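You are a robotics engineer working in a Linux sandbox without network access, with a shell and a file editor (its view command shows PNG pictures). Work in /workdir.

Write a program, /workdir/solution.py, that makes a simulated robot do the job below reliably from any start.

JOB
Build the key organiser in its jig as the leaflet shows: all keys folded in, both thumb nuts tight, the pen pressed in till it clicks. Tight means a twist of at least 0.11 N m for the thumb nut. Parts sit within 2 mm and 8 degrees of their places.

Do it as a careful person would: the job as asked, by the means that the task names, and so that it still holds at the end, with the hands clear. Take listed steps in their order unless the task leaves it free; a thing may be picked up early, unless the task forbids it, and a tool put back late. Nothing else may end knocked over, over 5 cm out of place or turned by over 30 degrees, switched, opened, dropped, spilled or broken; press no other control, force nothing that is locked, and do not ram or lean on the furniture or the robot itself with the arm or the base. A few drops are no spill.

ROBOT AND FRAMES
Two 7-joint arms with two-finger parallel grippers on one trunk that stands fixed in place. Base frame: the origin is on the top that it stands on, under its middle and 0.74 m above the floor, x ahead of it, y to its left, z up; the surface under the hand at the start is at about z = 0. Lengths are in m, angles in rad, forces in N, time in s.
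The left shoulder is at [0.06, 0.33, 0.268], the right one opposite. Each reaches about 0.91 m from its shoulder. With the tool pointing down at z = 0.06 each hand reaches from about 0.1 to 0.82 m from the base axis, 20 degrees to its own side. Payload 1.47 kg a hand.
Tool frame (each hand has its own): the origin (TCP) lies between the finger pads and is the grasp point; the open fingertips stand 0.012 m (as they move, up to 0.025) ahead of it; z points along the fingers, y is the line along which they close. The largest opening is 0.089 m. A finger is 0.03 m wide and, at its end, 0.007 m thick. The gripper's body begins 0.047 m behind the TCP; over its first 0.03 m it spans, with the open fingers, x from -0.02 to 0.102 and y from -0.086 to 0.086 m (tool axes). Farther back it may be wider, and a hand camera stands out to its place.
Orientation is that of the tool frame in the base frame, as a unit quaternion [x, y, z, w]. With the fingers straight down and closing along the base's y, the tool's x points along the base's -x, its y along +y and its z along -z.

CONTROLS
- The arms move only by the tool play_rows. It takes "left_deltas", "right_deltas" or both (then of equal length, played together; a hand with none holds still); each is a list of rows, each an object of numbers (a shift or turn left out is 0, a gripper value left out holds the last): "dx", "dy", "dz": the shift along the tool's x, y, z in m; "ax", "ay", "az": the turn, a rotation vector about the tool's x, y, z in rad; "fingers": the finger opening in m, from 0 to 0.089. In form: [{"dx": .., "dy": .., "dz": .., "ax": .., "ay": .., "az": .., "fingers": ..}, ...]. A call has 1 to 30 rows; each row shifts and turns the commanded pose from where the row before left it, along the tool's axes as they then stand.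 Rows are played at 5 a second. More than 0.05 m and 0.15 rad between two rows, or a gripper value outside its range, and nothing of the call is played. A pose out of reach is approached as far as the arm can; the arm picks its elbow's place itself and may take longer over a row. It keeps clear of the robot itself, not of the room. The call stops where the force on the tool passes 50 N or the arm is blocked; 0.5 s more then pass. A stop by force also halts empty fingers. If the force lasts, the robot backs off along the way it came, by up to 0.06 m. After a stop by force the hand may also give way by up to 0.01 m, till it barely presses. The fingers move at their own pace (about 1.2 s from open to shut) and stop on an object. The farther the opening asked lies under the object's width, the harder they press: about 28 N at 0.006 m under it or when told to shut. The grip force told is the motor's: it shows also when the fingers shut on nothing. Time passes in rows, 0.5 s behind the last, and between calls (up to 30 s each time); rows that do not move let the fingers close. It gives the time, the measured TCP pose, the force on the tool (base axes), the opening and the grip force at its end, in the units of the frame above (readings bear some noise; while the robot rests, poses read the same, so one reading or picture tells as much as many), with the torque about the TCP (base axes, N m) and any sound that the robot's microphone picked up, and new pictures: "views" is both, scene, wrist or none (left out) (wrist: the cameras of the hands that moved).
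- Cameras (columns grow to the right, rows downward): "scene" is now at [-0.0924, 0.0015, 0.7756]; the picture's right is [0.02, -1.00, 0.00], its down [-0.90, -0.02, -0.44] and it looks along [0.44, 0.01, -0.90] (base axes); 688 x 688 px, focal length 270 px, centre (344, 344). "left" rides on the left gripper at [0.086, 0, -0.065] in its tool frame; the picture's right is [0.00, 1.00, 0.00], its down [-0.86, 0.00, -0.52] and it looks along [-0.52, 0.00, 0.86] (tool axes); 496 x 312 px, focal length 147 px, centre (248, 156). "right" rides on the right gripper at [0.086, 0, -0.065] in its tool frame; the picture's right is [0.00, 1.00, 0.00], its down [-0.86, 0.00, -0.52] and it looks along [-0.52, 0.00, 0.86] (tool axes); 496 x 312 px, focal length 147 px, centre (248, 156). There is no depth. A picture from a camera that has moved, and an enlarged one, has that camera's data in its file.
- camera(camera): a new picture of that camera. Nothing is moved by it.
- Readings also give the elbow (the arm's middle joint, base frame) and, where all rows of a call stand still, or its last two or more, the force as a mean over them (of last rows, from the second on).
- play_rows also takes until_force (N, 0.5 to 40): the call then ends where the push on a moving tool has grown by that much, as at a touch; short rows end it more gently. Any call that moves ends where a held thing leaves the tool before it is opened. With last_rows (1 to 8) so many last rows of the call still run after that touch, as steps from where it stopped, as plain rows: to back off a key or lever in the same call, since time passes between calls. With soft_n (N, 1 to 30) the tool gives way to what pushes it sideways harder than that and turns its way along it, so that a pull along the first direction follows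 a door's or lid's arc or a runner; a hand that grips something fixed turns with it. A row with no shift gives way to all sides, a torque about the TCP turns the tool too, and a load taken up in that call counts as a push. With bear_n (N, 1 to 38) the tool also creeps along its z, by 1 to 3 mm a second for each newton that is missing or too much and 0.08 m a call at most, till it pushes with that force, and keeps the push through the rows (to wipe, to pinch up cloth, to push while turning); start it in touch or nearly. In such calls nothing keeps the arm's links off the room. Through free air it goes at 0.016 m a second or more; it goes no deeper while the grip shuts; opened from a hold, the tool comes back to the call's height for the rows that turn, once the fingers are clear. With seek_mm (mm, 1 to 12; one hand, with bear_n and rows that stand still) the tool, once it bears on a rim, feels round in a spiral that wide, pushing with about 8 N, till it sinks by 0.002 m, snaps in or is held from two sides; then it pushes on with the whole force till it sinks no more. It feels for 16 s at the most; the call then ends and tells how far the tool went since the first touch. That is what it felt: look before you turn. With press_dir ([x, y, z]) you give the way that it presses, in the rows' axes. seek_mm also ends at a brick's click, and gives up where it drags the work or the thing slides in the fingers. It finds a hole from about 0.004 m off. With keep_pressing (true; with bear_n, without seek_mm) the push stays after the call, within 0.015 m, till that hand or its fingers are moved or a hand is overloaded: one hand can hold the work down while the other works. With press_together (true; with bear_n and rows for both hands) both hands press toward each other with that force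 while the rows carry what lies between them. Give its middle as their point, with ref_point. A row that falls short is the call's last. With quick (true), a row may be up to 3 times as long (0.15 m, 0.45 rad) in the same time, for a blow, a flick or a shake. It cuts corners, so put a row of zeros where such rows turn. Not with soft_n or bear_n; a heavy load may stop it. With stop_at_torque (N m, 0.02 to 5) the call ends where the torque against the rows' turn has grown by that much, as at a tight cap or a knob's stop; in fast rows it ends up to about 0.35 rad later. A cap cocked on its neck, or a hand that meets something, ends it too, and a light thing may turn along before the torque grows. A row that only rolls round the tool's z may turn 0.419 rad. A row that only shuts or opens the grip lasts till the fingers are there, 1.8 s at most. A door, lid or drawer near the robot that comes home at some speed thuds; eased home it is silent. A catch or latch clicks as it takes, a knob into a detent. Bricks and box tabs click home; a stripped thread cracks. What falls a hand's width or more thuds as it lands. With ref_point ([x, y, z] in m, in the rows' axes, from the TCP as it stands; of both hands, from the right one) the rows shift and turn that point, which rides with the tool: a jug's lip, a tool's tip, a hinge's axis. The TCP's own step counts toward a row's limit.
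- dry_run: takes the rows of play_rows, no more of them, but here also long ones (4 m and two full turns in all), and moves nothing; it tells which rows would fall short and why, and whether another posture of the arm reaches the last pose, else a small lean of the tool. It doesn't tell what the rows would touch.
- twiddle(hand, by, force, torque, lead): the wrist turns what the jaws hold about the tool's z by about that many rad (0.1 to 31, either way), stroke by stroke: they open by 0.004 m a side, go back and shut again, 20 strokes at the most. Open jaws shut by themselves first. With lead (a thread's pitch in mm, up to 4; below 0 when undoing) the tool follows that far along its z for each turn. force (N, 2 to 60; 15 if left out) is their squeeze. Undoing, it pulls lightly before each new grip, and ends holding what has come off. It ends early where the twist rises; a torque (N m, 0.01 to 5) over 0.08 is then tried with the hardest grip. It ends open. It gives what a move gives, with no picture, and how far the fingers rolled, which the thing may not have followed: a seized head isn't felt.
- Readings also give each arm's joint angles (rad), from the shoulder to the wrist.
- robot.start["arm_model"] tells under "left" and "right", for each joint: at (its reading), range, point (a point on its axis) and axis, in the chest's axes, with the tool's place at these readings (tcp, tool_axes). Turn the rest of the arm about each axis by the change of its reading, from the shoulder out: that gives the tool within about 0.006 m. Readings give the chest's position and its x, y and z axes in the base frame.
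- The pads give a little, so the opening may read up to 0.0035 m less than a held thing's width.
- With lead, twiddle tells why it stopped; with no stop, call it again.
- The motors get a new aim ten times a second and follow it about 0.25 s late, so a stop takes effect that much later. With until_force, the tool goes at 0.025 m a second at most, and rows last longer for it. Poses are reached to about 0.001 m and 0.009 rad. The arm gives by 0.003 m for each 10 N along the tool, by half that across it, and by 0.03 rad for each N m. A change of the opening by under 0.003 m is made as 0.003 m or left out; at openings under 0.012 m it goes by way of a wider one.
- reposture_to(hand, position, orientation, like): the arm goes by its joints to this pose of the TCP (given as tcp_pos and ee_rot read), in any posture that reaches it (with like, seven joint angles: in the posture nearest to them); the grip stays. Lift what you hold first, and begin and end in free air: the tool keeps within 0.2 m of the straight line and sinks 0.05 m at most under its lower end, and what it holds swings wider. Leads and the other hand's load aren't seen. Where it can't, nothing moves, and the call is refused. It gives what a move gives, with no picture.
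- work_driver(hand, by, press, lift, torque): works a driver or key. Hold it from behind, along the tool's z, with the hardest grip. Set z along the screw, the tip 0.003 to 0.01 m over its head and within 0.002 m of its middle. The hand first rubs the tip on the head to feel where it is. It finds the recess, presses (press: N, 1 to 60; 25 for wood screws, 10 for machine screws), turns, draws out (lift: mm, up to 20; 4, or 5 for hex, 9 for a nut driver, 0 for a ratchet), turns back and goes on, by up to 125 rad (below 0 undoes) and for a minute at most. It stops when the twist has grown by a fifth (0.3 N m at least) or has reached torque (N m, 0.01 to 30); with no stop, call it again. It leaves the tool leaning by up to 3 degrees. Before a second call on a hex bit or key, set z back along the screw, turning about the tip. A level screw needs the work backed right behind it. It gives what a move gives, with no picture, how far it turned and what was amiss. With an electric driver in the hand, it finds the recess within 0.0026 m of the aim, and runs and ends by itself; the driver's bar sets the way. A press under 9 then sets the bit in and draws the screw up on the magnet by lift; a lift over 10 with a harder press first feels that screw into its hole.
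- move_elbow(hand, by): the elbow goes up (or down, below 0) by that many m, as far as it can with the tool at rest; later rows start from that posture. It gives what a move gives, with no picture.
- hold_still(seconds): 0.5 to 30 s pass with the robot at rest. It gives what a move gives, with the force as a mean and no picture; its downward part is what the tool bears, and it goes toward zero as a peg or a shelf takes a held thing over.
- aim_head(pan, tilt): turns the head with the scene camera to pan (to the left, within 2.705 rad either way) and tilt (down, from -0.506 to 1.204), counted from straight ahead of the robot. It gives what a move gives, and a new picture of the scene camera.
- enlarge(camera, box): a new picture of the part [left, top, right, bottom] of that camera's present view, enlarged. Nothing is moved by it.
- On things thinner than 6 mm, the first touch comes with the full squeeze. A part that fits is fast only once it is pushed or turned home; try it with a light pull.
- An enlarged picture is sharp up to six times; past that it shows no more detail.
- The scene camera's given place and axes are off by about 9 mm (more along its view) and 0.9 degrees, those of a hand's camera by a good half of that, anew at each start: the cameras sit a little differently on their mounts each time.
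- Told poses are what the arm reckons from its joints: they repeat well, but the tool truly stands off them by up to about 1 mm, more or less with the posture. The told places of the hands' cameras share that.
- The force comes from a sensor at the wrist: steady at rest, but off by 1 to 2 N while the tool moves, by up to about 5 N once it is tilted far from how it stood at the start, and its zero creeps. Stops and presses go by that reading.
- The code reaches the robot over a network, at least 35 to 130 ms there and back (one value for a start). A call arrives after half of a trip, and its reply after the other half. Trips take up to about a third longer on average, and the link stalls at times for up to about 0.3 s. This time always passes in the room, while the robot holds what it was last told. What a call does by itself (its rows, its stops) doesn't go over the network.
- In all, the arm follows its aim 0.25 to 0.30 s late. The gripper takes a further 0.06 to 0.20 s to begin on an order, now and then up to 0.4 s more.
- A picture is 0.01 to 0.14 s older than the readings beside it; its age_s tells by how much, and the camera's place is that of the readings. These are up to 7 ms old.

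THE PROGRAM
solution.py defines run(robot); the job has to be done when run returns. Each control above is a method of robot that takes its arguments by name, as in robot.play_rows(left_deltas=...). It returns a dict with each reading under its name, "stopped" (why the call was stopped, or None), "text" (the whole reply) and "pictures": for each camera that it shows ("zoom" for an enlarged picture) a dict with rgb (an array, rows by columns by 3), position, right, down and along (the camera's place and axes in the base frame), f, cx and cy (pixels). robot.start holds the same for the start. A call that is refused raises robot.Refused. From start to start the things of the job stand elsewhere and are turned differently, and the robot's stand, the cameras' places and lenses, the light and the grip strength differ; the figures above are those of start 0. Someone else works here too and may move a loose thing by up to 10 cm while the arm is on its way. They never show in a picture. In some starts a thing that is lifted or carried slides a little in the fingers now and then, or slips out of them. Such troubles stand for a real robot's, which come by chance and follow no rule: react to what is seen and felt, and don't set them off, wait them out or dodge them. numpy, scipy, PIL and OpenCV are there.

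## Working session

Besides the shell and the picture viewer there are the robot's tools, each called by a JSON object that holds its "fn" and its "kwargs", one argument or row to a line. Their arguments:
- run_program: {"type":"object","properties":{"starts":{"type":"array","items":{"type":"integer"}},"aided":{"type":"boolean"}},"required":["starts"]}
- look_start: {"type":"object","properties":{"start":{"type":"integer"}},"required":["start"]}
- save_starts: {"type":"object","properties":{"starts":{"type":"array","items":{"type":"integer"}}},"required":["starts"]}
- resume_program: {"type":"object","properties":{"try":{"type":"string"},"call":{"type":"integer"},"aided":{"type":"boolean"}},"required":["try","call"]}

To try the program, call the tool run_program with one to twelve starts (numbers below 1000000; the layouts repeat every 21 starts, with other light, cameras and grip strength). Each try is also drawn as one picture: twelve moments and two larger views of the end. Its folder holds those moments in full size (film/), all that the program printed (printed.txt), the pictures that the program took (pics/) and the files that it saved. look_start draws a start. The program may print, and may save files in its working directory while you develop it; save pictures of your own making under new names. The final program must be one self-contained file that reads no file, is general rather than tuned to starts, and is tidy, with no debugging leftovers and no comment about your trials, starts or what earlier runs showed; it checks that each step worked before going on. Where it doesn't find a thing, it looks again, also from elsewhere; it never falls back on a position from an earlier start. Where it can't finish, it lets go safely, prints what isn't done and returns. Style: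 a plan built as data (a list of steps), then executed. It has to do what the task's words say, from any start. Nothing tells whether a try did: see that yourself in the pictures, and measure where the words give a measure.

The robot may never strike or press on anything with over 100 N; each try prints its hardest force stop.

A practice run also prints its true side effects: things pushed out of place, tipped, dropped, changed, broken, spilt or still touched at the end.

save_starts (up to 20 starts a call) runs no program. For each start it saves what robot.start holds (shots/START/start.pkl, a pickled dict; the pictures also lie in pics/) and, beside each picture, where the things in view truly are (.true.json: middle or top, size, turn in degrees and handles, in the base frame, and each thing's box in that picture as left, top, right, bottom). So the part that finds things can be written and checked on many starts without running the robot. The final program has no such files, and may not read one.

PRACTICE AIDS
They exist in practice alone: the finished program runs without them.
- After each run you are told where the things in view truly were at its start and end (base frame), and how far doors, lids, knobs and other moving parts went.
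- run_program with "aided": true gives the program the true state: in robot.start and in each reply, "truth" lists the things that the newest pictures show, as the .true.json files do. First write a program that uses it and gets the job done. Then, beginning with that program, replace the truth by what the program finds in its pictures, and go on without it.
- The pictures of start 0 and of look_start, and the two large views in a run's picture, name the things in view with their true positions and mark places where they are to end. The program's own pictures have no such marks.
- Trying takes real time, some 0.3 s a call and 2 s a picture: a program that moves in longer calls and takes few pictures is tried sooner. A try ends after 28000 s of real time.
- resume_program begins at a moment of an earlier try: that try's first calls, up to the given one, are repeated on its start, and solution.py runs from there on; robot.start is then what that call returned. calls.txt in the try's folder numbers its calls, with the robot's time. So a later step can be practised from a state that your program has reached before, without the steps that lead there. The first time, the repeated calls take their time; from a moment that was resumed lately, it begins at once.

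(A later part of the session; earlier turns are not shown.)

View /workdir/pics/m.png

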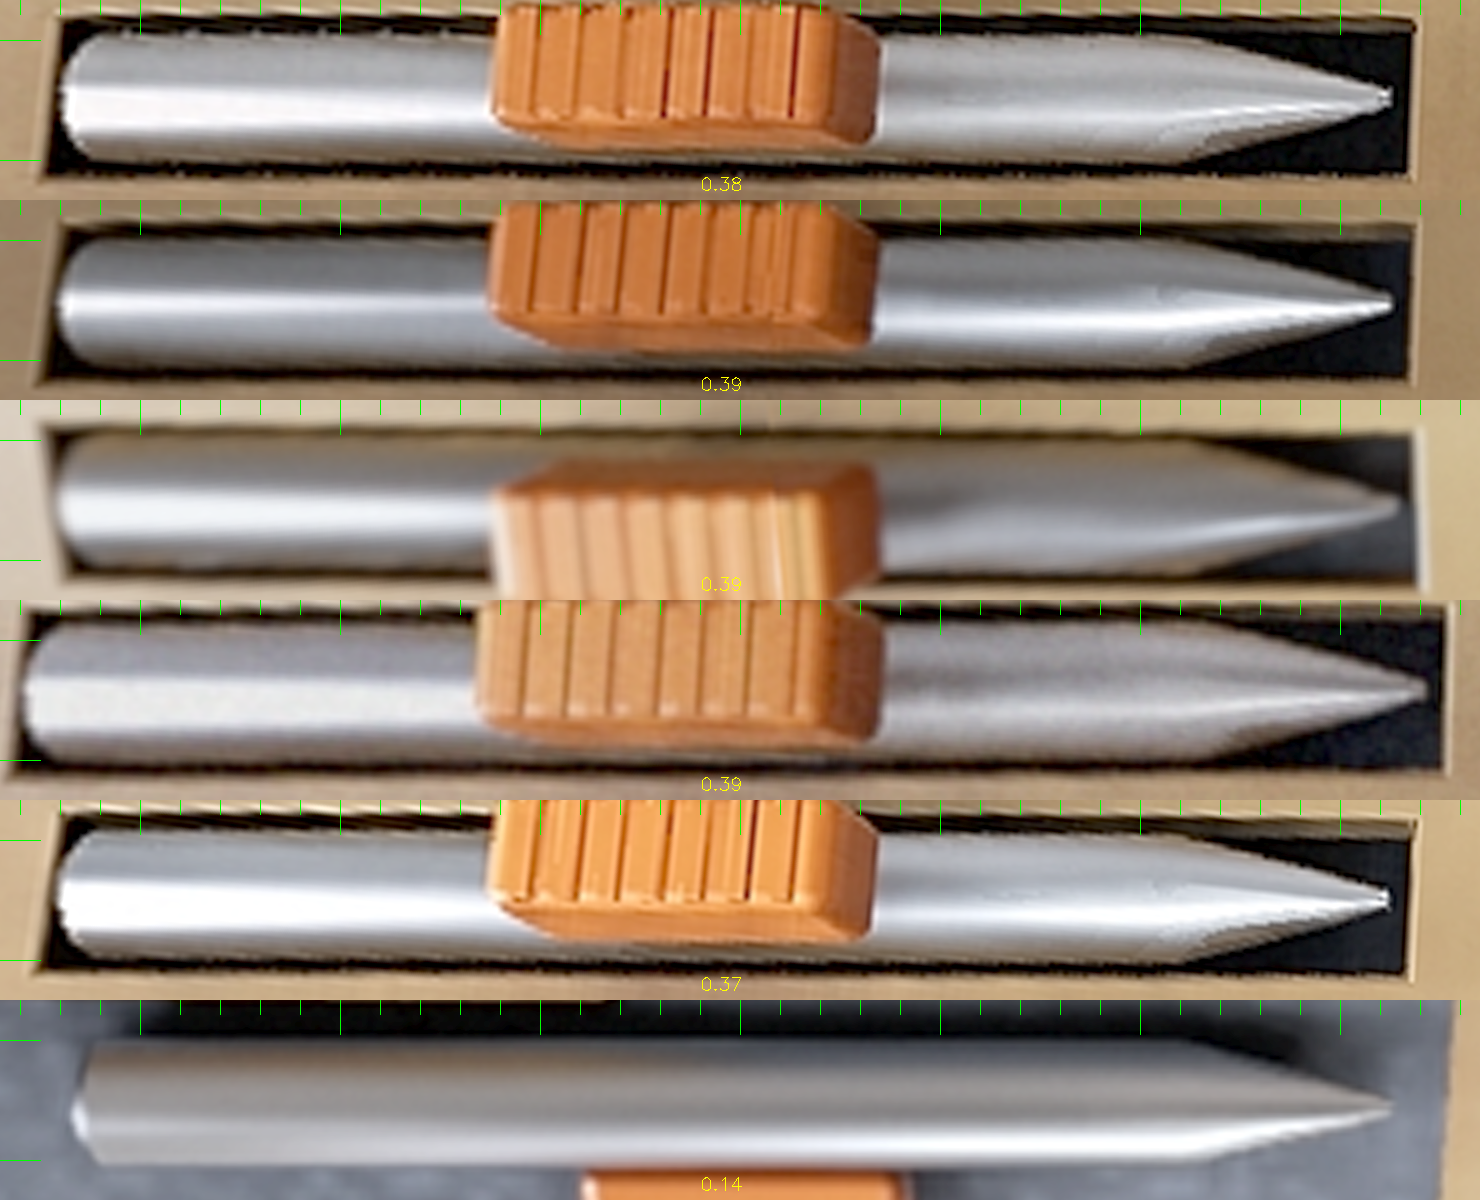

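```bash
cd /workdir && wc -l src/*.py && cat src/b_parts.py
```

```text
   256 src/a_geom.py
   101 src/b_parts.py
   307 src/c_fit.py
   278 src/d_kinds.py
    89 src/e_chain.py
   178 src/f_arm.py
   184 src/g_motion.py
   287 src/h_scene.py
   202 src/i_holds.py
   402 src/j_job.py
  2284 total


# ---------------------------------------------------------------- the kit and the gripper

POST_AT, POST_TOP, TAB_TOP = 47, 32, 10
PLATE = oblong(120, 26, 13, steps=5)
SLOT_OUTLINE = oblong(67.4, 7.7)
KEY_OUTLINE = [(10.8, 4), (9.9, 7.3), (7.3, 9.9), (3.7, 11), (-3.7, 11), (-7.3, 9.9), (-9.9, 7.3), (-11, 3.7),
               (-11, -3.7), (-9.9, -7.3), (-7.3, -9.9), (-3.7, -11), (3.7, -11), (7.3, -9.9), (9.9, -7.3),
               (10.8, -4), (41.1, -4), (43.9, -1.3), (37, 3.7), (34, 1.1), (31, 3.3), (28, 0.8), (24.9, 3.6),
               (22, 1.5), (19.2, 4)]


def holed_plate(thickness):
    shape = Shape().prism(PLATE, 0, thickness)
    for x in (POST_AT, -POST_AT):
        shape.well(circle(3.1, x), 0, thickness)
    return shape


def posts():
    shape, profile = Shape(1.0), ((2.5, 6), (2.5, POST_TOP - 1), (1.6, POST_TOP))
    for x in (POST_AT, -POST_AT):
        shape.loft([np.c_[circle(radius, x, 16), np.full(16, z)] for radius, z in profile], paint=2)
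    return shape


def barrel():
    """The pen without its tab, along x with its tip ahead."""
    profile = ((3, -32.2), (3, 21.5), (0.4, 32.2))
    return Shape(1.2).loft([np.c_[np.full(16, x), circle(radius, sides=16)] for radius, x in profile])


def parts_board(stands):
    """A board with its felt, whose rim is looked for, and the little stands that carry the parts."""
    shape = Shape(8.0).prism(oblong(157.4, 197.6), 7.9, 8).only(lambda x, y, z: z > 7.95)
    shape.block(oblong(170, 210), 0, 7.7)
    for length, width, x, y, top in stands:
        shape.block(oblong(length, width, x=x, y=y), 8, top)
    return shape


def finger():
    """The finger on the tool's +y side, from the end of its pad's face."""
    shape = Shape(1.5)
    for width, inner, outer, end, radius, length in ((29, 0, 2, -1.2, 2.3, 40), (32, 2, 6.9, 0, 3.6, 42),
                                                     (15.9, 6.9, 13.9, -6.4, 7.9, 52)):
        x, z = oblong(width, length, radius, y=end - length / 2, steps=3).T
        shape.loft([np.c_[x, np.full(len(x), y), z] for y in (outer, inner)])
    points, owners = shape.edges[:, :3], shape.edges[:, 14]
    buried = [((points @ planes[:, :3].T + planes[:, 3]).max(1) < 0.3 * MM) & (owners != index)
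              for index, planes in enumerate(shape.solids)]
    shape.edges[:, 12] = 0
    return shape.only(lambda x, y, z: (z > -34) & ~np.any(buried, axis=0))


KEY_STANDS = [(36, 11, -28, y, 16) for y in (-30, -75)]
PLATE_STANDS = [(8, 21, x, y, 16) for y in (70, 20) for x in (25, -25)]
BRASS_BOARD = parts_board(KEY_STANDS + PLATE_STANDS + [(11, 11, 48, y, 16) for y in (-30, -75)])
STEEL_BOARD = parts_board(KEY_STANDS + PLATE_STANDS[:2] + [(77, 5, 0, y, 13) for y in (13.5, 26.5)]
                          + [(5, 18, x, 20, 13) for x in (36, -36)])
BOARD = parts_board([])
LEAFLET = Shape(10.0).loft([[(x, y, z) for y, z in ((-96, 0), (96, 0), (-48, 265), (-52, 265))] for x in (-210, 210)])
JIG = Shape(3.0).prism(oblong(159.4, 71.4, 5), 0, 18).well(oblong(121.2, 27.2), 13.4, 18, through=False)
POSTS = posts()
POST_SCALE = Shape().prism(PLATE, 0, 6).join(POSTS, np.eye(4))
KEY = Shape(1.2).prism(KEY_OUTLINE, 0, 2.2).well(circle(3.1), 0, 2.2)
LINER = holed_plate(2)
RING = Shape(1.2).prism(circle(8.85), 0, 3).well(circle(3.1), 0, 3)
PEN_SCALE = holed_plate(8).well(SLOT_OUTLINE, 3.5, 8, through=False)
SLOT = Shape().block(PLATE, 0, 8).well(SLOT_OUTLINE, 3.5, 8, through=False).only(lambda x, y, z: z > 7)
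NUT = (Shape(1.2).prism(circle(7), -6, -2.1).only(lambda x, y, z: z < -2.2)
       .prism(circle(9.8), -2.1, 6).well(circle(2.6), -6, 6, through=False))
ON_NUT = np.array([(x, y, 6) for radius in (4.2, 5.6, 7, 8.4) for x, y in circle(radius, sides=20)]) * MM
BARREL = barrel()
PEN = barrel().join(Shape(0.8).prism(oblong(15.8, 6), 2.8, TAB_TOP), np.eye(4))
WITHIN_TAB = np.array(list(itertools.product(np.linspace(-8, 8, 33), (-1.5, 1.5), (3.3, 6.5, 9.2)))) * MM
FINGER = finger()
PALM = Shape().block(oblong(60, 90, x=8), -100, -47)
FOOT = Shape().block(circle(82), 0, 65).block(circle(56), 65, 320)
BULK = Shape().block(oblong(128, 80, x=42), -110, -47).block(oblong(90, 90, 30, steps=1), -300, -100)


def fingertip(gap):
    """How far the fingertips stand ahead of the tool's origin at this opening."""
    return (math.sqrt(55 ** 2 - (gap / MM / 2 - 8.95) ** 2) - 30.24) * MM


def fingers(gap):
    side = slid(0, gap / 2, fingertip(gap))
    return Shape().join(FINGER, side).join(FINGER, spun(Z, math.pi) @ side)


def linkage(gap):
    """The bars that carry the fingers."""
    half, tip = gap / MM / 2, fingertip(gap) / MM
    shape = Shape()
    for side in (1, -1):
        section = [(half + 2, tip - 42), (half + 16, tip - 36), (min(half + 54, 87), -38), (45, -75), (10, -50)]
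        shape.solid([(x, side * y, z) for y, z in section for x in (-18, 18)])
    return shape
```

```bash
cd /workdir && cat src/j_job.py
```

```text
# ---------------------------------------------------------------- the work

TIGHT, THREAD_LEAD = 0.16, 0.8
PRESSES = 24, 30, 36
ATTEMPTS = 6
SLIPPED = np.array([4 * MM, 0.6 * MM, 1.5 * MM, 1.5 * DEG, 5 * DEG, 3 * DEG])


class Builder:
    """Fetches the parts and puts them in their places."""

    def __init__(self, robot, plan):
        self.arms = []
        self.arms += [Arm(robot, name, self.arms) for name in ("left", "right")]
        self.mover = Mover(self.arms)
        self.scene = Scene(self.arms, self.mover, [step.kind for step in plan])

    def do(self, step):
        """Does a step, trying again where something goes amiss, and tells if it is done."""
        self.mover.failures = []
        for _ in range(ATTEMPTS):
            try:
                step.method(self, self.fetch(step), step)
                return True
            except Dropped as dropped:
                print(dropped)
                self.scene.lose(dropped.thing)
            except Trouble as trouble:
                print(trouble)
                self.mover.shun_newest()
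                for arm in self.arms:
                    if arm.held:
                        arm.held.misses += 1
        return False

    def seats(self, step):
        """The equal poses of a step's part in its place."""
        base = self.scene.jig.frame @ BASE_IN_JIG if self.scene.base is None else self.scene.base
        return [base @ step.seat @ spin for spin in step.kind.turns]

    # ---- getting a part into a hand

    def fetch(self, step):
        """Gets the step's part into a hand in a hold that lets it go to its place: that arm."""
        for _ in range(6):
            arm = next((arm for arm in self.arms if arm.held), None) or self.pick(self.scene.find(step.kind), step)
            if arm.held.use == LAY or arm.held.misses > 1:
                self.lay_down(arm)
            elif arm.held.use == PASS:
                self.hand_over(arm)
            else:
                return arm
        raise Trouble(f"the {step.kind.name} could not be brought into a good hold")

    def pick(self, thing, step):
        """Looks at a thing from near and takes it: the arm that holds it."""
        arm = chosen = None
        thorough = False
        for looks in range(6):
            options = options_for(thing, self.scene.solids(thing), thorough)
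            option = chosen and self.at_hand(arm, chosen, options, fussy=looks < 2)
            if option:
                self.take(arm, thing, option)
                return arm
            try:
                arm, chosen = self.go_over(options[:400 if thorough else 70], step)
            except Trouble as trouble:
                if thorough:
                    self.scene.doubt(thing)
                    raise Trouble(f"the {thing.kind.name} cannot be taken: {trouble}") from None
                thorough, chosen = True, None
                continue
            if abs(arm.gap - chosen.hold.opening) > 3 * MM:
                arm.grip(chosen.hold.opening)
            self.scene.confirm(arm, thing)
        raise Trouble(f"the {thing.kind.name} looks different each time")

    def at_hand(self, arm, chosen, options, fussy):
        """The best option that the hand, brought here for the chosen one, can take from where it is, if it is good enough."""
        leeway, dearer = ((20 * MM, 16 * DEG), 1) if fussy else ((30 * MM, 25 * DEG), 4)
        for option in options:
            if fussy and (chosen.use not in (option.use, LAY) or min(option.cost, chosen.cost) > options[0].cost + 3):
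                continue
            if (option.cost < chosen.cost + dearer and np.less(apart(option.tool, chosen.tool), leeway).all()
                    and self.mover.can_reach(arm, option.tool)):
                return option
        return None

    def go_over(self, options, step):
        """Brings a hand above the best of the options that it can carry through: the arm and the option."""
        if not options:
            raise Trouble("there is no room for the fingers")
        costs = np.array([[option.cost for option in options]] * 2)
        direct = [index for index, option in enumerate(options) if option.use == FIT]
        seats = self.seats(step)[::1 + len(step.kind.turns) // 5]
        for arm, row in zip(self.arms, costs):
            if direct:
                ends = np.array([[seat @ options[index].hold.tool] for index in direct for seat in seats])
                row[direct] += self.mover.postures(arm, ends)[1].reshape(len(direct), -1).min(1)
        stranded = [options[index]._replace(use=LAY) for index in direct]
        costs = np.c_[costs, np.array([[option.cost + 5 for option in stranded]] * 2)]
        options = options + stranded
        chains = [[hoisted(option.tool @ slid(z=-40 * MM)), option.tool @ slid(z=-14 * MM), option.tool] for option in options]
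        arm, index = self.mover.go_to_best(chains, costs)
        return arm, options[index]

    def take(self, arm, thing, option):
        """Closes the hand on a thing and lifts it."""
        arm.reach(option.tool @ slid(z=-12 * MM), gap=option.hold.opening)
        try:
            self.close_on(arm, thing, option)
        except Trouble:
            self.scene.lose(thing)
            raise
        self.scene.loose.remove(thing)
        arm.held = thing
        if not self.scene.is_threaded(thing):
            arm.move(shifted(arm.aim, 12 * MM * Z), stride=6 * MM)
            self.mover.rise(arm)

    def close_on(self, arm, thing, option):
        """Feels the last of the way to a hold and shuts the fingers; where that fails, draws back."""
        hold, back = option.hold, option.tool @ slid(z=-25 * MM)
        if arm.feel(option.tool @ slid(z=option.on_floor * 3 * MM), 3) and (inverse(arm.tool) @ option.tool)[2, 3] > 3 * MM:
            arm.move(back)
            raise Trouble(f"the fingers met something on their way to the {thing.kind.name}")
        if option.on_floor and bite(hold) < 2.5 * MM:
            arm.bear(4, gap=0)
        else:
            arm.grip(0)
        if not (0.4 * hold.width if hold.use == LAY else hold.width - 4.5 * MM) < arm.gap < hold.width + 2.5 * MM:
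            arm.grip(hold.opening)
            arm.move(back)
            raise Trouble(f"the fingers did not close on the {thing.kind.name} as they should")
        thing.grip, thing.hold, thing.use, thing.misses = inverse(arm.tool) @ thing.frame, hold, option.use, 0
        thing.grip[1, 3] -= (thing.grip @ hold.tool)[1, 3]

    def sight_held(self, arm, view):
        """Renews the grip of the thing in the hand from a picture.

        A small thing shows its depth poorly, so it is taken to keep that unless the picture says otherwise."""
        thing, own = arm.held, view.seen_from(view.tool)
        slack = np.array([5 * MM, 0.4 * MM, (0.7 if np.ptp(thing.shape.points) > 0.1 else 0.08) * MM, 1.5 * DEG, 3 * DEG, 4 * DEG])
        grip = refine(thing.shape, thing.grip, [own], (4, 2.5, 1.5, 0.8, 0.6), slack=slack)
        merit = support(thing.shape, grip, [own])[0]
        if merit < 0.55:
            slipped = tracked(thing.shape, thing.grip, [own], SLIPPED, slack=np.maximum(slack, 0.5 * MM))
            merit, grip = slipped if slipped[0] > merit + 0.05 else (merit, grip)
        if merit < 0.3:
            raise Trouble(f"the {thing.kind.name} does not sit in the fingers as it should")
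        thing.grip, thing.frame = grip, view.tool @ grip

    def lay_down(self, arm):
        """Sets the thing in the hand down on a free spot of the table, as upright as may be."""
        thing, width = arm.held, arm.held.hold.width
        frame, _ = laid(thing.shape, inverse(thing.grip), width)
        reach = np.linalg.norm(thing.shape.points - thing.shape.middle, axis=1).max()
        spots = np.array([(x, y, 10 * MM) for x in np.arange(0.2, 0.42, 0.02) for y in np.arange(-0.5, 0.5, 0.02)])
        solids = self.scene.solids() + [(each.shape, each.frame) for each in self.mover.standing]
        room = np.min([shape.distance(apply(inverse(where), spots)) for shape, where in solids], axis=0) - reach
        prices = 6 * shortfall(room, 55 * MM) + 3 * np.linalg.norm(spots - (0.33, arm.chain.shoulder[1] / 4, 0), axis=1)
        chains, costs = [], []
        for index in np.argsort(prices)[:12:2]:
            for yaw in np.arange(12) * 30 * DEG:
                place = level(spots[index] * (1, 1, 0), yaw) @ shifted(frame, -apply(frame, thing.shape.middle) * (1, 1, 0))
                tool = place @ inverse(thing.grip)
                chains.append([hoisted(tool, thing), shifted(tool, 8 * MM * Z), tool])
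                room = clearances(hand(width, width + SPARE), [shifted(tool, 3 * MM * Z)], solids)[0]
                costs.append(prices[index] + 50 * shortfall(room, 2 * MM))
        _, index = self.mover.go_to_best(chains, costs, [arm])
        arm.move(chains[index][1])
        arm.feel(shifted(chains[index][2], -4 * MM * Z), 2.5)
        arm.let_go(width + SPARE)
        arm.move(arm.aim @ slid(z=-20 * MM))
        self.mover.rise(arm)
        if tilt_of(thing.frame) < 40 * DEG:
            thing.frame = righted(thing.frame)
        thing.frame = thing.kind.tidy(shifted(thing.frame, -Z * apply(thing.frame, thing.shape.points)[:, 2].min()))
        self.scene.loose.append(thing)

    def hand_over(self, giver):
        """Passes the thing in the air to the other hand, which takes it as it must be held."""
        thing, taker = giver.held, giver.other
        first = thing.hold._replace(tool=inverse(thing.grip))
        meetings = [(frame, hold) for hold in second_holds(thing.kind, first)[:6]
                    for frame in meeting_poses(first.tool, hold.tool, -np.sign(giver.chain.shoulder[1]))]
        if not meetings:
            thing.use = LAY
            return
        takes = np.array([[frame @ hold.tool @ slid(z=-back * MM) for back in (90, 0)] for frame, hold in meetings])
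        postures, costs = self.mover.postures(taker, takes)
        costs += [hold_cost(hold) + max(tool[2, 2], 0) for (_, hold), tool in zip(meetings, takes[:, 1])]
        _, index = self.mover.go_to_best([[frame @ first.tool] for frame, _ in meetings], costs, [giver])
        hold = meetings[index][1]
        self.mover.travel(taker, takes[index, 0], postures[index], beside=True)
        taker.grip(hold.opening)
        views, others = [], giver.screens(giver.tool, giver.gap)
        for aside, back in ((25 * MM, 75 * MM), (0, 35 * MM)):
            taker.reach(thing.frame @ hold.tool @ slid(0, aside, -back))
            views.append(taker.snap(box_round(thing.shape, thing.frame, 6 * MM), 5))
        merit, frame = tracked(thing.shape, thing.frame, views, NEARLY * 0.6, others)
        taken = Thing(thing.kind, aligned(thing.kind, frame if merit > 0.3 else thing.frame, views, others))
        taker.reach(taken.frame @ hold.tool @ slid(z=-14 * MM))
        self.close_on(taker, taken, Option(0, FIT, hold, taken.frame @ hold.tool, False))
        giver.let_go(first.width + SPARE)
        taker.held = taken
        giver.move(giver.aim @ slid(z=-80 * MM))
        taker.move(taker.aim @ slid(z=-40 * MM))

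    # ---- putting a part in its place

    def present(self, arm, step):
        """Holds the part beside and above its place and sees both in one picture: the tool's pose for that place."""
        thing, scene = arm.held, self.scene
        for _ in range(3):
            chains, costs = [], []
            for seat in self.seats(step):
                goal = seat @ inverse(thing.grip)
                above = hoisted(shifted(goal, (step.entry + 16) * MM * Z), thing)
                hidden, tool = min((self.hindrance(arm, above @ slid(x * MM, y * MM)) + math.hypot(x, y) / 150, (x, y))
                                   for x in (0, -20, -40) for y in (0, 25, -25, 36, -36))
                chains.append([hoisted(above @ slid(*np.array(tool) * MM), thing), shifted(goal, step.entry * MM * Z), goal])
                costs.append(hidden)
            self.mover.go_to_best(chains, costs, [arm])
            view = arm.snap(np.vstack([box_round(JIG, scene.jig.frame, 2 * MM), box_round(thing.shape, thing.frame, 4 * MM)]), 4)
            self.sight_held(arm, view)
            if scene.sight_jig(view):
                return self.goal_for(arm, step)
            print("the jig is not where it was")
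            scene.find_jig()
        raise Trouble("the jig cannot be made out from near")

    def hindrance(self, arm, tool):
        """The share of the posts' tops that the camera would not see from this pose."""
        base = self.scene.jig.frame @ BASE_IN_JIG
        points = apply(base, POSTS.skin[POSTS.skin[:, 2] > 22 * MM][::3])
        return 3 * (1 - arm.sight(tool).shows(points, [(arm.held.shape, tool @ arm.held.grip)], 15).mean())

    def goal_for(self, arm, step):
        thing = arm.held
        seat = min(self.seats(step), key=lambda each: apart(each, thing.frame)[1])
        if thing.kind.round:
            seat = pose(seat[:3, 3], righted(thing.frame)[:3, :3])
        return seat @ inverse(thing.grip)

    def lower(self, arm, step, force):
        """Lowers the part into its place till it touches: how far above its seat it then is, in mm."""
        goal = self.present(arm, step)
        arm.reach(shifted(goal, (step.entry + 13) * MM * Z))
        arm.feel(shifted(goal, -2.5 * MM * Z), force)
        return self.height(arm, step)

    def height(self, arm, step):
        return (arm.held.frame[2, 3] - self.seats(step)[0][2, 3]) / MM

    def release(self, arm):
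        """Opens the hand and draws it back."""
        thing = arm.let_go(arm.held.hold.width + 10 * MM)
        self.draw_back(arm)
        return thing

    def draw_back(self, arm):
        arm.move(arm.tool @ slid(z=-12 * MM), hoisted(arm.tool @ slid(z=-45 * MM)))

    def inspect(self, arm, step, thing):
        """Books a part as built if a picture, or else two from different sides, show it in its place."""
        scene, views = self.scene, []
        scene.book(thing, min(self.seats(step), key=lambda each: apart(each, thing.frame)[1]))
        for _ in range(2):
            arm = self.look_down_at(thing.centre, yaw_of(arm.tool)) if views else arm
            views.append(arm.snap(box_round(JIG, scene.jig.frame, 2 * MM), 4))
            scene.sight_jig(views[-1])
            if scene.is_seated(thing, views[-1]):
                return
        seen = recognise(thing.kind, thing.frame, views, ROUGHLY, scene.screens(thing))
        if seen.merit < CONFIRMED or not any(lies_at(seen, seat) for seat in self.seats(step)):
            scene.unbook(thing, seen)
            raise Trouble(f"the {thing.kind.name} does not lie as it should")

    def look_down_at(self, place, unlike):
        yaws = np.arange(12) * 30 * DEG
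        goals = [[down_at(np.r_[place[:2], 0.11], yaw)] for yaw in yaws]
        return self.mover.go_to_best(goals, 2 - 2 * np.cos(yaws - unlike))[0]

    def drop_in(self, arm, step):
        """For the post scale, which goes into the pocket as far as the fingers let it and sinks the rest."""
        if self.lower(arm, step, 3) > step.entry - 0.55 and arm.held.misses:
            arm.bear(6, seek_mm=2)
        if self.height(arm, step) > step.entry - 0.55:
            arm.move(shifted(arm.aim, 10 * MM * Z))
            raise Trouble("the post scale caught on the pocket's rim")
        self.inspect(arm, step, self.release(arm))

    def slide_on(self, arm, step):
        """For parts that go down over the posts; one that lands on a post's top feels round for it."""
        thing, firm = arm.held, bite(arm.held.hold) > 2.5 * MM
        early = self.lower(arm, step, 5 if firm else 2.5) - step.entry
        if early > -4 and firm:
            arm.bear(6, seek_mm=3)
        if self.height(arm, step) > step.entry - 4:
            thing.grip = inverse(arm.tool) @ shifted(thing.frame, -np.clip(early + 0.4, -2.5, 2.5) * MM * Z)
            arm.move(shifted(arm.aim, 10 * MM * Z))
            raise Trouble(f"the {step.kind.name} missed the post")
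        self.inspect(arm, step, self.release(arm))

    def screw_on(self, arm, step):
        """Sets a nut on its post and turns it down till the wrist feels the twist asked for."""
        if not self.scene.is_threaded(arm.held):
            if self.lower(arm, step, 3) > step.entry - 1:
                arm.bear(6, seek_mm=2)
            else:
                arm.bear(4)
        place = self.goal_for(arm, step)[:3, 3] + 1.5 * MM * Z
        nut, arm.held = arm.held, None
        for _ in range(6):
            stopped = arm.call("twiddle", hand=arm.name, by=31, force=25, torque=TIGHT, lead=THREAD_LEAD)["stopped"]
            if "torque" in str(stopped) or arm.gap < nut.hold.width + 4 * MM:
                break
            arm.move(pose(place, righted(arm.aim @ FINGERS_DOWN)[:3, :3]) @ FINGERS_DOWN)
        self.draw_back(arm)
        if "torque" not in str(stopped):
            raise Dropped(nut)
        self.inspect(arm, step, nut)

    def press_in(self, arm, step):
        """Presses the pen into its slot till it clicks: by its tab, and failing that with shut fingers."""
        arm.clicked = False
        if self.lower(arm, step, 3) > step.entry + 4:
            arm.move(shifted(arm.aim, 10 * MM * Z))
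            raise Trouble("the pen came down on a nut")
        arm.bear(PRESSES[0], seek_mm=3)
        pen = self.release(arm)
        if not arm.clicked:
            self.inspect(arm, step, pen)
            if not self.push_home(pen):
                self.scene.unbook(pen, pen)
                raise Trouble("the pen did not click")

    def push_home(self, pen):
        """Presses on the tab of the pen in its slot, ever harder, and tells if it clicked."""
        tools = [pen.frame @ spin @ slid(z=TAB_TOP * MM + fingertip(0)) @ FINGERS_DOWN for spin in pen.kind.turns]
        arm, index = self.mover.go_to_best([[hoisted(tool), tool] for tool in tools])
        arm.grip(0)
        arm.reach(shifted(tools[index], 8 * MM * Z))
        arm.feel(shifted(tools[index], -2 * MM * Z), 2)
        arm.clicked = False
        for force in PRESSES:
            if not arm.clicked:
                arm.bear(force)
        self.draw_back(arm)
        return arm.clicked

    def finish(self):
        """Sets down what is still held and takes both hands clear."""
        for arm in self.arms:
            try:
                if arm.held:
                    self.lay_down(arm)
                arm.move(shifted(arm.aim, Z * max(0.15 - arm.aim[2, 3], 0.001)))
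            except (Trouble, Dropped) as trouble:
                print(trouble)


# ---------------------------------------------------------------- the plan

Step = namedtuple("Step", "words kind seat entry method")


def seat_at(post, height):
    """A pose on the post scale, in mm: on one of its posts with x pointing inward, or (post 0) in its middle."""
    return level(np.array([post * POST_AT, 0, height]) * MM, math.pi * (post > 0))


def over_posts(words, kind, height, posts=(0,)):
    return [Step(words, kind, seat_at(post, height), POST_TOP - height, Builder.slide_on) for post in posts]


PLAN = [
    Step("lay the post scale in the jig's pocket", A_POST_SCALE, seat_at(0, 0), 4.6, Builder.drop_in),
    *over_posts("put a brass key on its post, folded in", A_BRASS_KEY, 6.8, (1, -1)),
    *over_posts("put the liner on the posts", A_LINER, 9.0),
    *over_posts("put a steel key on its post, folded in", A_STEEL_KEY, 11.0, (1, -1)),
    *over_posts("put a spacer ring on its post", A_RING, 13.2, (1, -1)),
    *over_posts("put the pen scale on the posts, slot up", A_PEN_SCALE, 16.2),
    *[Step("screw a thumb nut on tight", A_NUT, seat_at(post, 30.2), 7.8, Builder.screw_on) for post in (1, -1)],
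    Step("press the pen in till it clicks", A_PEN, seat_at(0, 22.7), 4.5, Builder.press_in),
]


def run(robot):
    builder, left = Builder(robot, PLAN), list(PLAN)
    try:
        builder.scene.survey()
        while left and builder.do(left[0]):
            print("done:", left.pop(0).words)
    except Trouble as trouble:
        print(trouble)
    builder.finish()
    for step in left:
        print("NOT DONE:", step.words)
```

```bash
cd /workdir && cat src/h_scene.py
```

```text
# ---------------------------------------------------------------- what stands where

FIELD = 0.17
BRASS_SET = (A_POST_SCALE, A_BRASS_KEY, A_LINER, A_RING)
STEEL_SET = (A_STEEL_KEY, A_PEN_SCALE, A_NUT, A_PEN)
BASE_IN_JIG = slid(z=13.4 * MM)


def span(a, b):
    return np.linalg.norm(np.subtract(a[:2], b[:2]))


def box_round(shape, frame, margin):
    low, high = shape.points.min(0) - margin, shape.points.max(0) + margin
    return apply(frame, list(itertools.product(*zip(low, high))))


def lies_at(thing, seat):
    offset = offset_of(thing.frame, seat)
    return (np.linalg.norm(offset[:2]) < 2 * MM and offset[2] < 3 * MM and tilt_of(thing.frame) < 7 * DEG
            and (thing.kind.round or abs(offset[5]) < 5 * DEG))


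class Scene:
    """Finds the fixtures and the parts with the hands' cameras and keeps track of them."""

    def __init__(self, arms, mover, kinds):
        self.arms, self.mover = arms, mover
        self.wanted = Counter(kinds)
        self.jig = self.base = None
        self.boards, self.loose, self.built, self.ghosts = [], [], [], []
        self.homes, self.hints = {}, {}

    def solids(self, but=None):
        """Everything on the table that is known, as shapes with their frames."""
        things = [self.jig] + self.boards + self.built + [each for each in self.loose if each.merit > 1.6]
        return [(thing.shape, thing.frame) for thing in things if thing is not but] + [(FOOT, arm.foot) for arm in self.arms]

    def screens(self, but=None):
        """The parts that may hide another one."""
        held = [arm.held for arm in self.arms if arm.held]
        things = self.built + held + [each for each in self.loose if each.merit > LIKELY]
        return [(thing.shape, thing.frame) for thing in things if thing is not but]

    def unsink(self, thing):
        """Raises a thing whose fitted pose reaches a little into the table, a board or the jig."""
        slabs = [(BOARD, board.frame) for board in self.boards] + [(JIG, self.jig.frame)]
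        lifts = np.arange(0, 3.5, 0.2)[:, None, None] * MM * Z
        points = apply(thing.frame, thing.shape.skin) + lifts
        rooms = [points[..., 2]] + [shape.distance(apply(inverse(frame), points)) for shape, frame in slabs]
        for room in (np.min(rooms, axis=0), rooms[0]):
            free = np.flatnonzero(room.min(1) > -0.2 * MM)
            if len(free):
                thing.frame = shifted(thing.frame, lifts[free[0], 0])
                return

    def survey(self):
        """Finds the fixtures, measures both cameras' mounts and takes stock of the parts."""
        self.find_fixtures()
        views = []
        for arm, board in zip(self.arms, self.boards):
            views.append(self.views_of(board.centre, [arm]))
            self.calibrate(arm, board, views[-1])
        liners = [max([thing.merit for thing in spot(A_LINER, pair, board.centre, FIELD)], default=0)
                  for board, pair in zip(self.boards, views)]
        for index, (board, pair) in enumerate(zip(self.boards, views)):
            brass = index == np.argmax(liners)
            board.shape, kinds = (BRASS_BOARD, BRASS_SET) if brass else (STEEL_BOARD, STEEL_SET)
            self.homes.update(dict.fromkeys(kinds, board))
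            self.take_stock(board.centre, kinds, pair)

    def overviews(self, x, y, yaw):
        """A wide picture from high up by either hand, the left one at y and the right one opposite."""
        for arm in sorted(self.arms, key=lambda each: -abs(each.tool[1, 3])):
            side = np.sign(arm.chain.shoulder[1])
            self.mover.go_to_best([[down_at((x, side * y, 0.32), side * yaw)]], arms=[arm])
        return [arm.snap(np.array([(ahead, across, 0) for ahead in (-0.2, 3) for across in (-3, 3)]), 2)
                for arm in self.arms]

    def find_fixtures(self):
        for attempt, station in enumerate(((0.33, 0.2, 0), (0.29, 0.3, 0.3), (0.3, 0.17, -0.3))):
            views = self.overviews(*station)
            if attempt == 0:
                for arm, view in zip(self.arms, views):
                    self.calibrate_roughly(arm, view)
            leaflets = [thing for y in (-0.2, 0.15) for thing in spot_fixtures(A_LEAFLET, views, np.r_[0.55, y, 0], 0.25)]
            self.mover.standing = [thing for thing in sorted(leaflets, key=lambda each: -each.merit)[:1] if thing.merit > 0.55]
            self.boards, jigs = [], []
            for found, kind, least, most in ((self.boards, A_BOARD, 0.7, 2), (jigs, A_JIG, 0.7, 1)):
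                for thing in spot_fixtures(kind, views, np.r_[0.32, -0.05, 0], 0.5):
                    clear = all(span(thing.centre, each.centre) > 0.13 for each in self.boards + self.mover.standing)
                    if clear and thing.merit > least and len(found) < most:
                        found.append(thing)
            if jigs and len(self.boards) == 2 and self.mover.standing:
                break
        if not jigs or len(self.boards) < 2:
            raise Trouble("the jig and the two parts boards were not found")
        self.jig = jigs[0]
        self.boards.sort(key=lambda board: -board.centre[1])
        self.mover.sides = [self.boards[1].centre[1] - 0.34, self.boards[0].centre[1] + 0.34]

    def calibrate_roughly(self, arm, overview):
        """Places the camera by how it sees the fingers."""
        shape = fingers(arm.gap)
        view = arm.snap(apply(arm.tool, shape.edges[:, :3]))
        view.screens, slack = [], np.array([7 * MM] * 3 + [0.3 * DEG] * 3)
        seen = search(shape, black, [view.tool], [view], slack)
        seen = refine(shape, seen, [view], (4, 3, 2, 1.2, 0.8, 0.6), prior=view.tool, slack=slack)
        arm.remount(inverse(seen) @ view.tool, [view, overview])
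        arm.finger_view = view, shape

    def calibrate(self, arm, board, views):
        """Places the camera so that it sees the fingers where they are and the board alike from two sides."""
        board.frame = max([board] + spot_fixtures(A_BOARD, views, board.centre, 0.08), key=lambda each: each.merit
                          + (each is not board)).frame
        close, shape = arm.finger_view
        for _ in range(2):
            sightings = [(close, shape, refine(shape, close.tool, [close], (1.5, 0.8, 0.6)), True)]
            for view in views:
                frame = search(BOARD, grey, [board.frame], [view], np.array([4 * MM] * 3 + [DEG] * 3), (3, 1.8, 1.2), 120)
                frame = refine(BOARD, frame, [view], (1.5, 0.8, 0.6))
                if support(BOARD, frame, [view])[0] > 0.6 and span(frame[:3, 3], board.frame[:3, 3]) < 10 * MM:
                    sightings.append((view, BOARD, frame, False))
            arm.remount(calibration(sightings), views + [close])
        frame = refine(BOARD, board.frame, views, (3, 1.5, 0.8, 0.6), slack=FLAT)
        board.frame = on_table(frame) @ spun(Z, math.pi * (frame[0, 1] < 0))

    def views_of(self, centre, arms=None):
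        """Pictures of the field round centre from two sides."""
        yaws, views = np.arange(12) * 30 * DEG, []
        goals = [[down_at(np.r_[centre[:2], 0.235] - 0.01 * turn(Z, yaw)[:, 0], yaw)] for yaw in yaws]
        costs = behind = 9.0 * (centre[0] - 0.11 * np.cos(yaws) > 0.5)
        for _ in range(2):
            arm, index = self.mover.go_to_best(goals, costs, arms)
            likeness_of_yaw = np.cos(yaws - yaws[index])
            costs = behind + 9 * (likeness_of_yaw > 0.1) + 0.5 * likeness_of_yaw
            views.append(arm.snap(np.c_[circle(FIELD) + centre[:2], np.zeros(24)], 3))
        return views

    def take_stock(self, centre, kinds, views):
        """Renews what is known of the things of these kinds in the field round centre."""
        kinds = [kind for kind in kinds if self.wanted[kind]]
        kept = [thing for thing in self.loose if thing.kind not in kinds or span(thing.centre, centre) > FIELD]
        built = [(thing.shape, thing.frame) for thing in self.built]
        found = [thing for kind in kinds for thing in spot(kind, views, centre, FIELD, built)]
        if self.built and span(centre, self.jig.centre) < FIELD:
            top = max(thing.frame[2, 3] for thing in self.built[:9]) + 4 * MM
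            found += [thing for kind in kinds for thing in spot(kind, views, self.jig.centre, 70 * MM, built, top)]
        found = [thing for thing in found if thing.merit > POSSIBLE and not self.is_print(thing, views)
                 and sum(thing.overlaps(each, -MM) for each in self.built + [self.jig]) < 0.2]
        self.loose = []
        for thing in sorted(kept + found, key=lambda each: -each.merit - 0.3 * (each in kept)):
            rivals = [each for each in self.loose + self.built
                      if thing.merit < LIKELY or each.shape is thing.shape or each.kind.paint is thing.kind.paint]
            rivals += [each for each in self.ghosts if each.kind is thing.kind and thing.merit < LIKELY]
            if (sum(each.kind is thing.kind for each in self.loose) < self.wanted[thing.kind]
                    and all(thing.overlaps(each) < 0.6 for each in rivals)):
                self.unsink(thing)
                self.loose.append(thing)

    def is_print(self, thing, views):
        """Whether a thing is seen against the leaflet, which bears pictures of all the parts."""
        behind = [(view.on_level(view.project(thing.centre[None])[0], MM), view.camera[:3, 3]) for view in views]
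        return any(LEAFLET.hides(apply(inverse(leaflet.frame), point), apply(inverse(leaflet.frame), eye))[0]
                   for leaflet in self.mover.standing for point, eye in behind)

    def places_to_look(self, first):
        """Some places, then the whole table in the order of its distance from the first of them."""
        ys = np.arange(self.mover.sides[0] + 0.2, self.mover.sides[1] - 0.1, 0.2)
        return first + sorted((np.array([x, y, 0]) for x in (0.2, 0.38) for y in ys), key=lambda at: span(at, first[0]))

    def find(self, kind):
        """A loose thing of this kind; where none is known well, the hands look for one."""
        home = self.homes[kind]
        first = [self.hints.pop(kind)] if kind in self.hints else []
        least = np.inf if first else LIKELY
        for place in self.places_to_look(first + [home.centre]):
            things = [thing for thing in self.loose if thing.kind is kind and thing.merit > least]
            if things:
                return max(things, key=self.appeal)
            least = POSSIBLE
            kinds = [each for each in self.homes if self.homes[each] is home] if span(place, home.centre) < 0.12 else [kind]
            try:
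                self.take_stock(place, kinds, self.views_of(place))
            except Trouble as trouble:
                print(f"could not look round {place[:2].round(2)}: {trouble}")
        self.ghosts = []
        raise Trouble(f"no {kind.name} is to be seen")

    def appeal(self, thing):
        """Of like things, one is preferred that is seen well, lies on top, is near the jig and has given no trouble."""
        troubles = sum(span(thing.centre, each.centre) < 10 * MM for each in self.ghosts)
        return min(thing.merit, 2) + 10 * thing.centre[2] - span(thing.centre, self.jig.centre) - troubles

    def lose(self, thing):
        """Notes that a thing is no longer where it was, so that it is sought round there."""
        self.loose = [each for each in self.loose if each is not thing]
        self.hints[thing.kind] = thing.centre

    def doubt(self, thing):
        """Notes that a thing may have been a mistake, so that a faint likeness there is passed over."""
        self.ghosts.append(thing)
        self.lose(thing)

    def book(self, thing, frame):
        """Counts a part as built, at this pose."""
        thing.seat, thing.frame = inverse(self.base) @ frame, frame
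        self.built.append(thing)
        self.wanted[thing.kind] -= 1

    def unbook(self, thing, seen):
        """Counts a part as loose again: as it was seen, if that is sure."""
        self.built.remove(thing)
        self.wanted[thing.kind] += 1
        if seen.merit > LIKELY:
            self.loose.append(seen)
        else:
            self.lose(thing)

    def is_threaded(self, thing):
        """Whether a thing is a nut that sits on a post, and so may not be lifted."""
        x, y, z = apply(inverse(self.base), thing.centre) / MM if thing.kind is A_NUT else (0, 0, 0)
        return math.hypot(abs(x) - POST_AT, y) < 3 and z < POST_TOP + 7 and tilt_of(thing.frame) < 15 * DEG

    def confirm(self, arm, thing):
        """Renews a loose thing's pose from two close pictures, the second one taken from a little aside."""
        here, points = arm.aim, box_round(thing.shape, thing.frame, 7 * MM)
        views = [arm.snap(points, 5)]
        self.mover.step_aside(arm)
        views.append(arm.snap(points, 5))
        arm.move(here)
        seen = confirmed(thing, views, self.screens(thing))
        if seen.merit < CONFIRMED:
            self.doubt(thing)
            raise Trouble(f"the {thing.kind.name} is not where it was seen")
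        thing.frame, thing.merit = seen.frame, seen.merit
        self.unsink(thing)

    def sight_jig(self, view):
        """Renews the poses of the jig, the posts and all that is built from a close picture, if it shows them."""
        others = self.screens()
        frame = search(JIG, grey, [self.jig.frame], [view], np.array([6 * MM, 6 * MM, MM, 0, 0, 3 * DEG]), (3, 1.8, 1, 0.6))
        frame = refine(JIG, frame, [view], (3, 2, 1.2, 0.8, 0.6), others, on_table(frame), FLAT)
        if support(JIG, frame, [view], others)[0] < 0.4:
            return False
        self.put_jig(frame)
        if self.built:
            bolted = not self.wanted[A_NUT]
            guide = next(each for each in self.built if each.kind is (A_PEN_SCALE if bolted else A_POST_SCALE))
            slack = np.array([0.6 * MM, 0.6 * MM, 0.2 * MM, 0.1 * DEG, 0.1 * DEG, 0.6 * DEG])
            frame = refine(SLOT if bolted else POSTS, guide.frame, [view], (4, 2.5, 1.5, 0.8, 0.6), self.screens(guide), slack=slack)
            self.put_base(frame @ inverse(guide.seat))
        return True

    def is_seated(self, thing, view):
        """Whether the picture shows a built part where it belongs."""
        others, slack = self.screens(thing), np.array([0.7 * MM, 0.7 * MM, 3 * MM, 4 * DEG, 4 * DEG, 10 * DEG])
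        starts = [thing.frame, search(thing.shape, thing.kind.paint, [thing.frame], [view], slack)]
        frames = [refine(thing.shape, start, [view], (2.5, 1.5, 0.8, 0.6), others, thing.frame, slack) for start in starts]
        merits = [support(thing.shape, frame, [view], others)[0] for frame in frames]
        best = int(merits[1] > merits[0] + 0.05)
        if thing.kind.hallmark and thing.kind.hallmark(frames[best], [view], others) < 0.2:
            return False
        return merits[best] > 0.4 and lies_at(Thing(thing.kind, frames[best]), thing.frame)

    def put_jig(self, frame):
        self.jig.frame = frame
        self.put_base(frame @ BASE_IN_JIG)

    def put_base(self, frame):
        self.base = frame
        for thing in self.built:
            thing.frame = frame @ thing.seat

    def find_jig(self):
        """Looks for a jig that is no longer where it was."""
        for place in self.places_to_look([self.jig.centre]):
            try:
                jigs = spot_fixtures(A_JIG, self.views_of(place), place, FIELD)
            except Trouble:
                continue
            if jigs and jigs[0].merit > 0.8:
                frame = max((jigs[0].frame @ spin for spin in A_JIG.turns), key=lambda each: each[:3, 0] @ self.jig.frame[:3, 0])
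                return self.put_jig(frame)
        raise Trouble("the jig is not to be seen")
```

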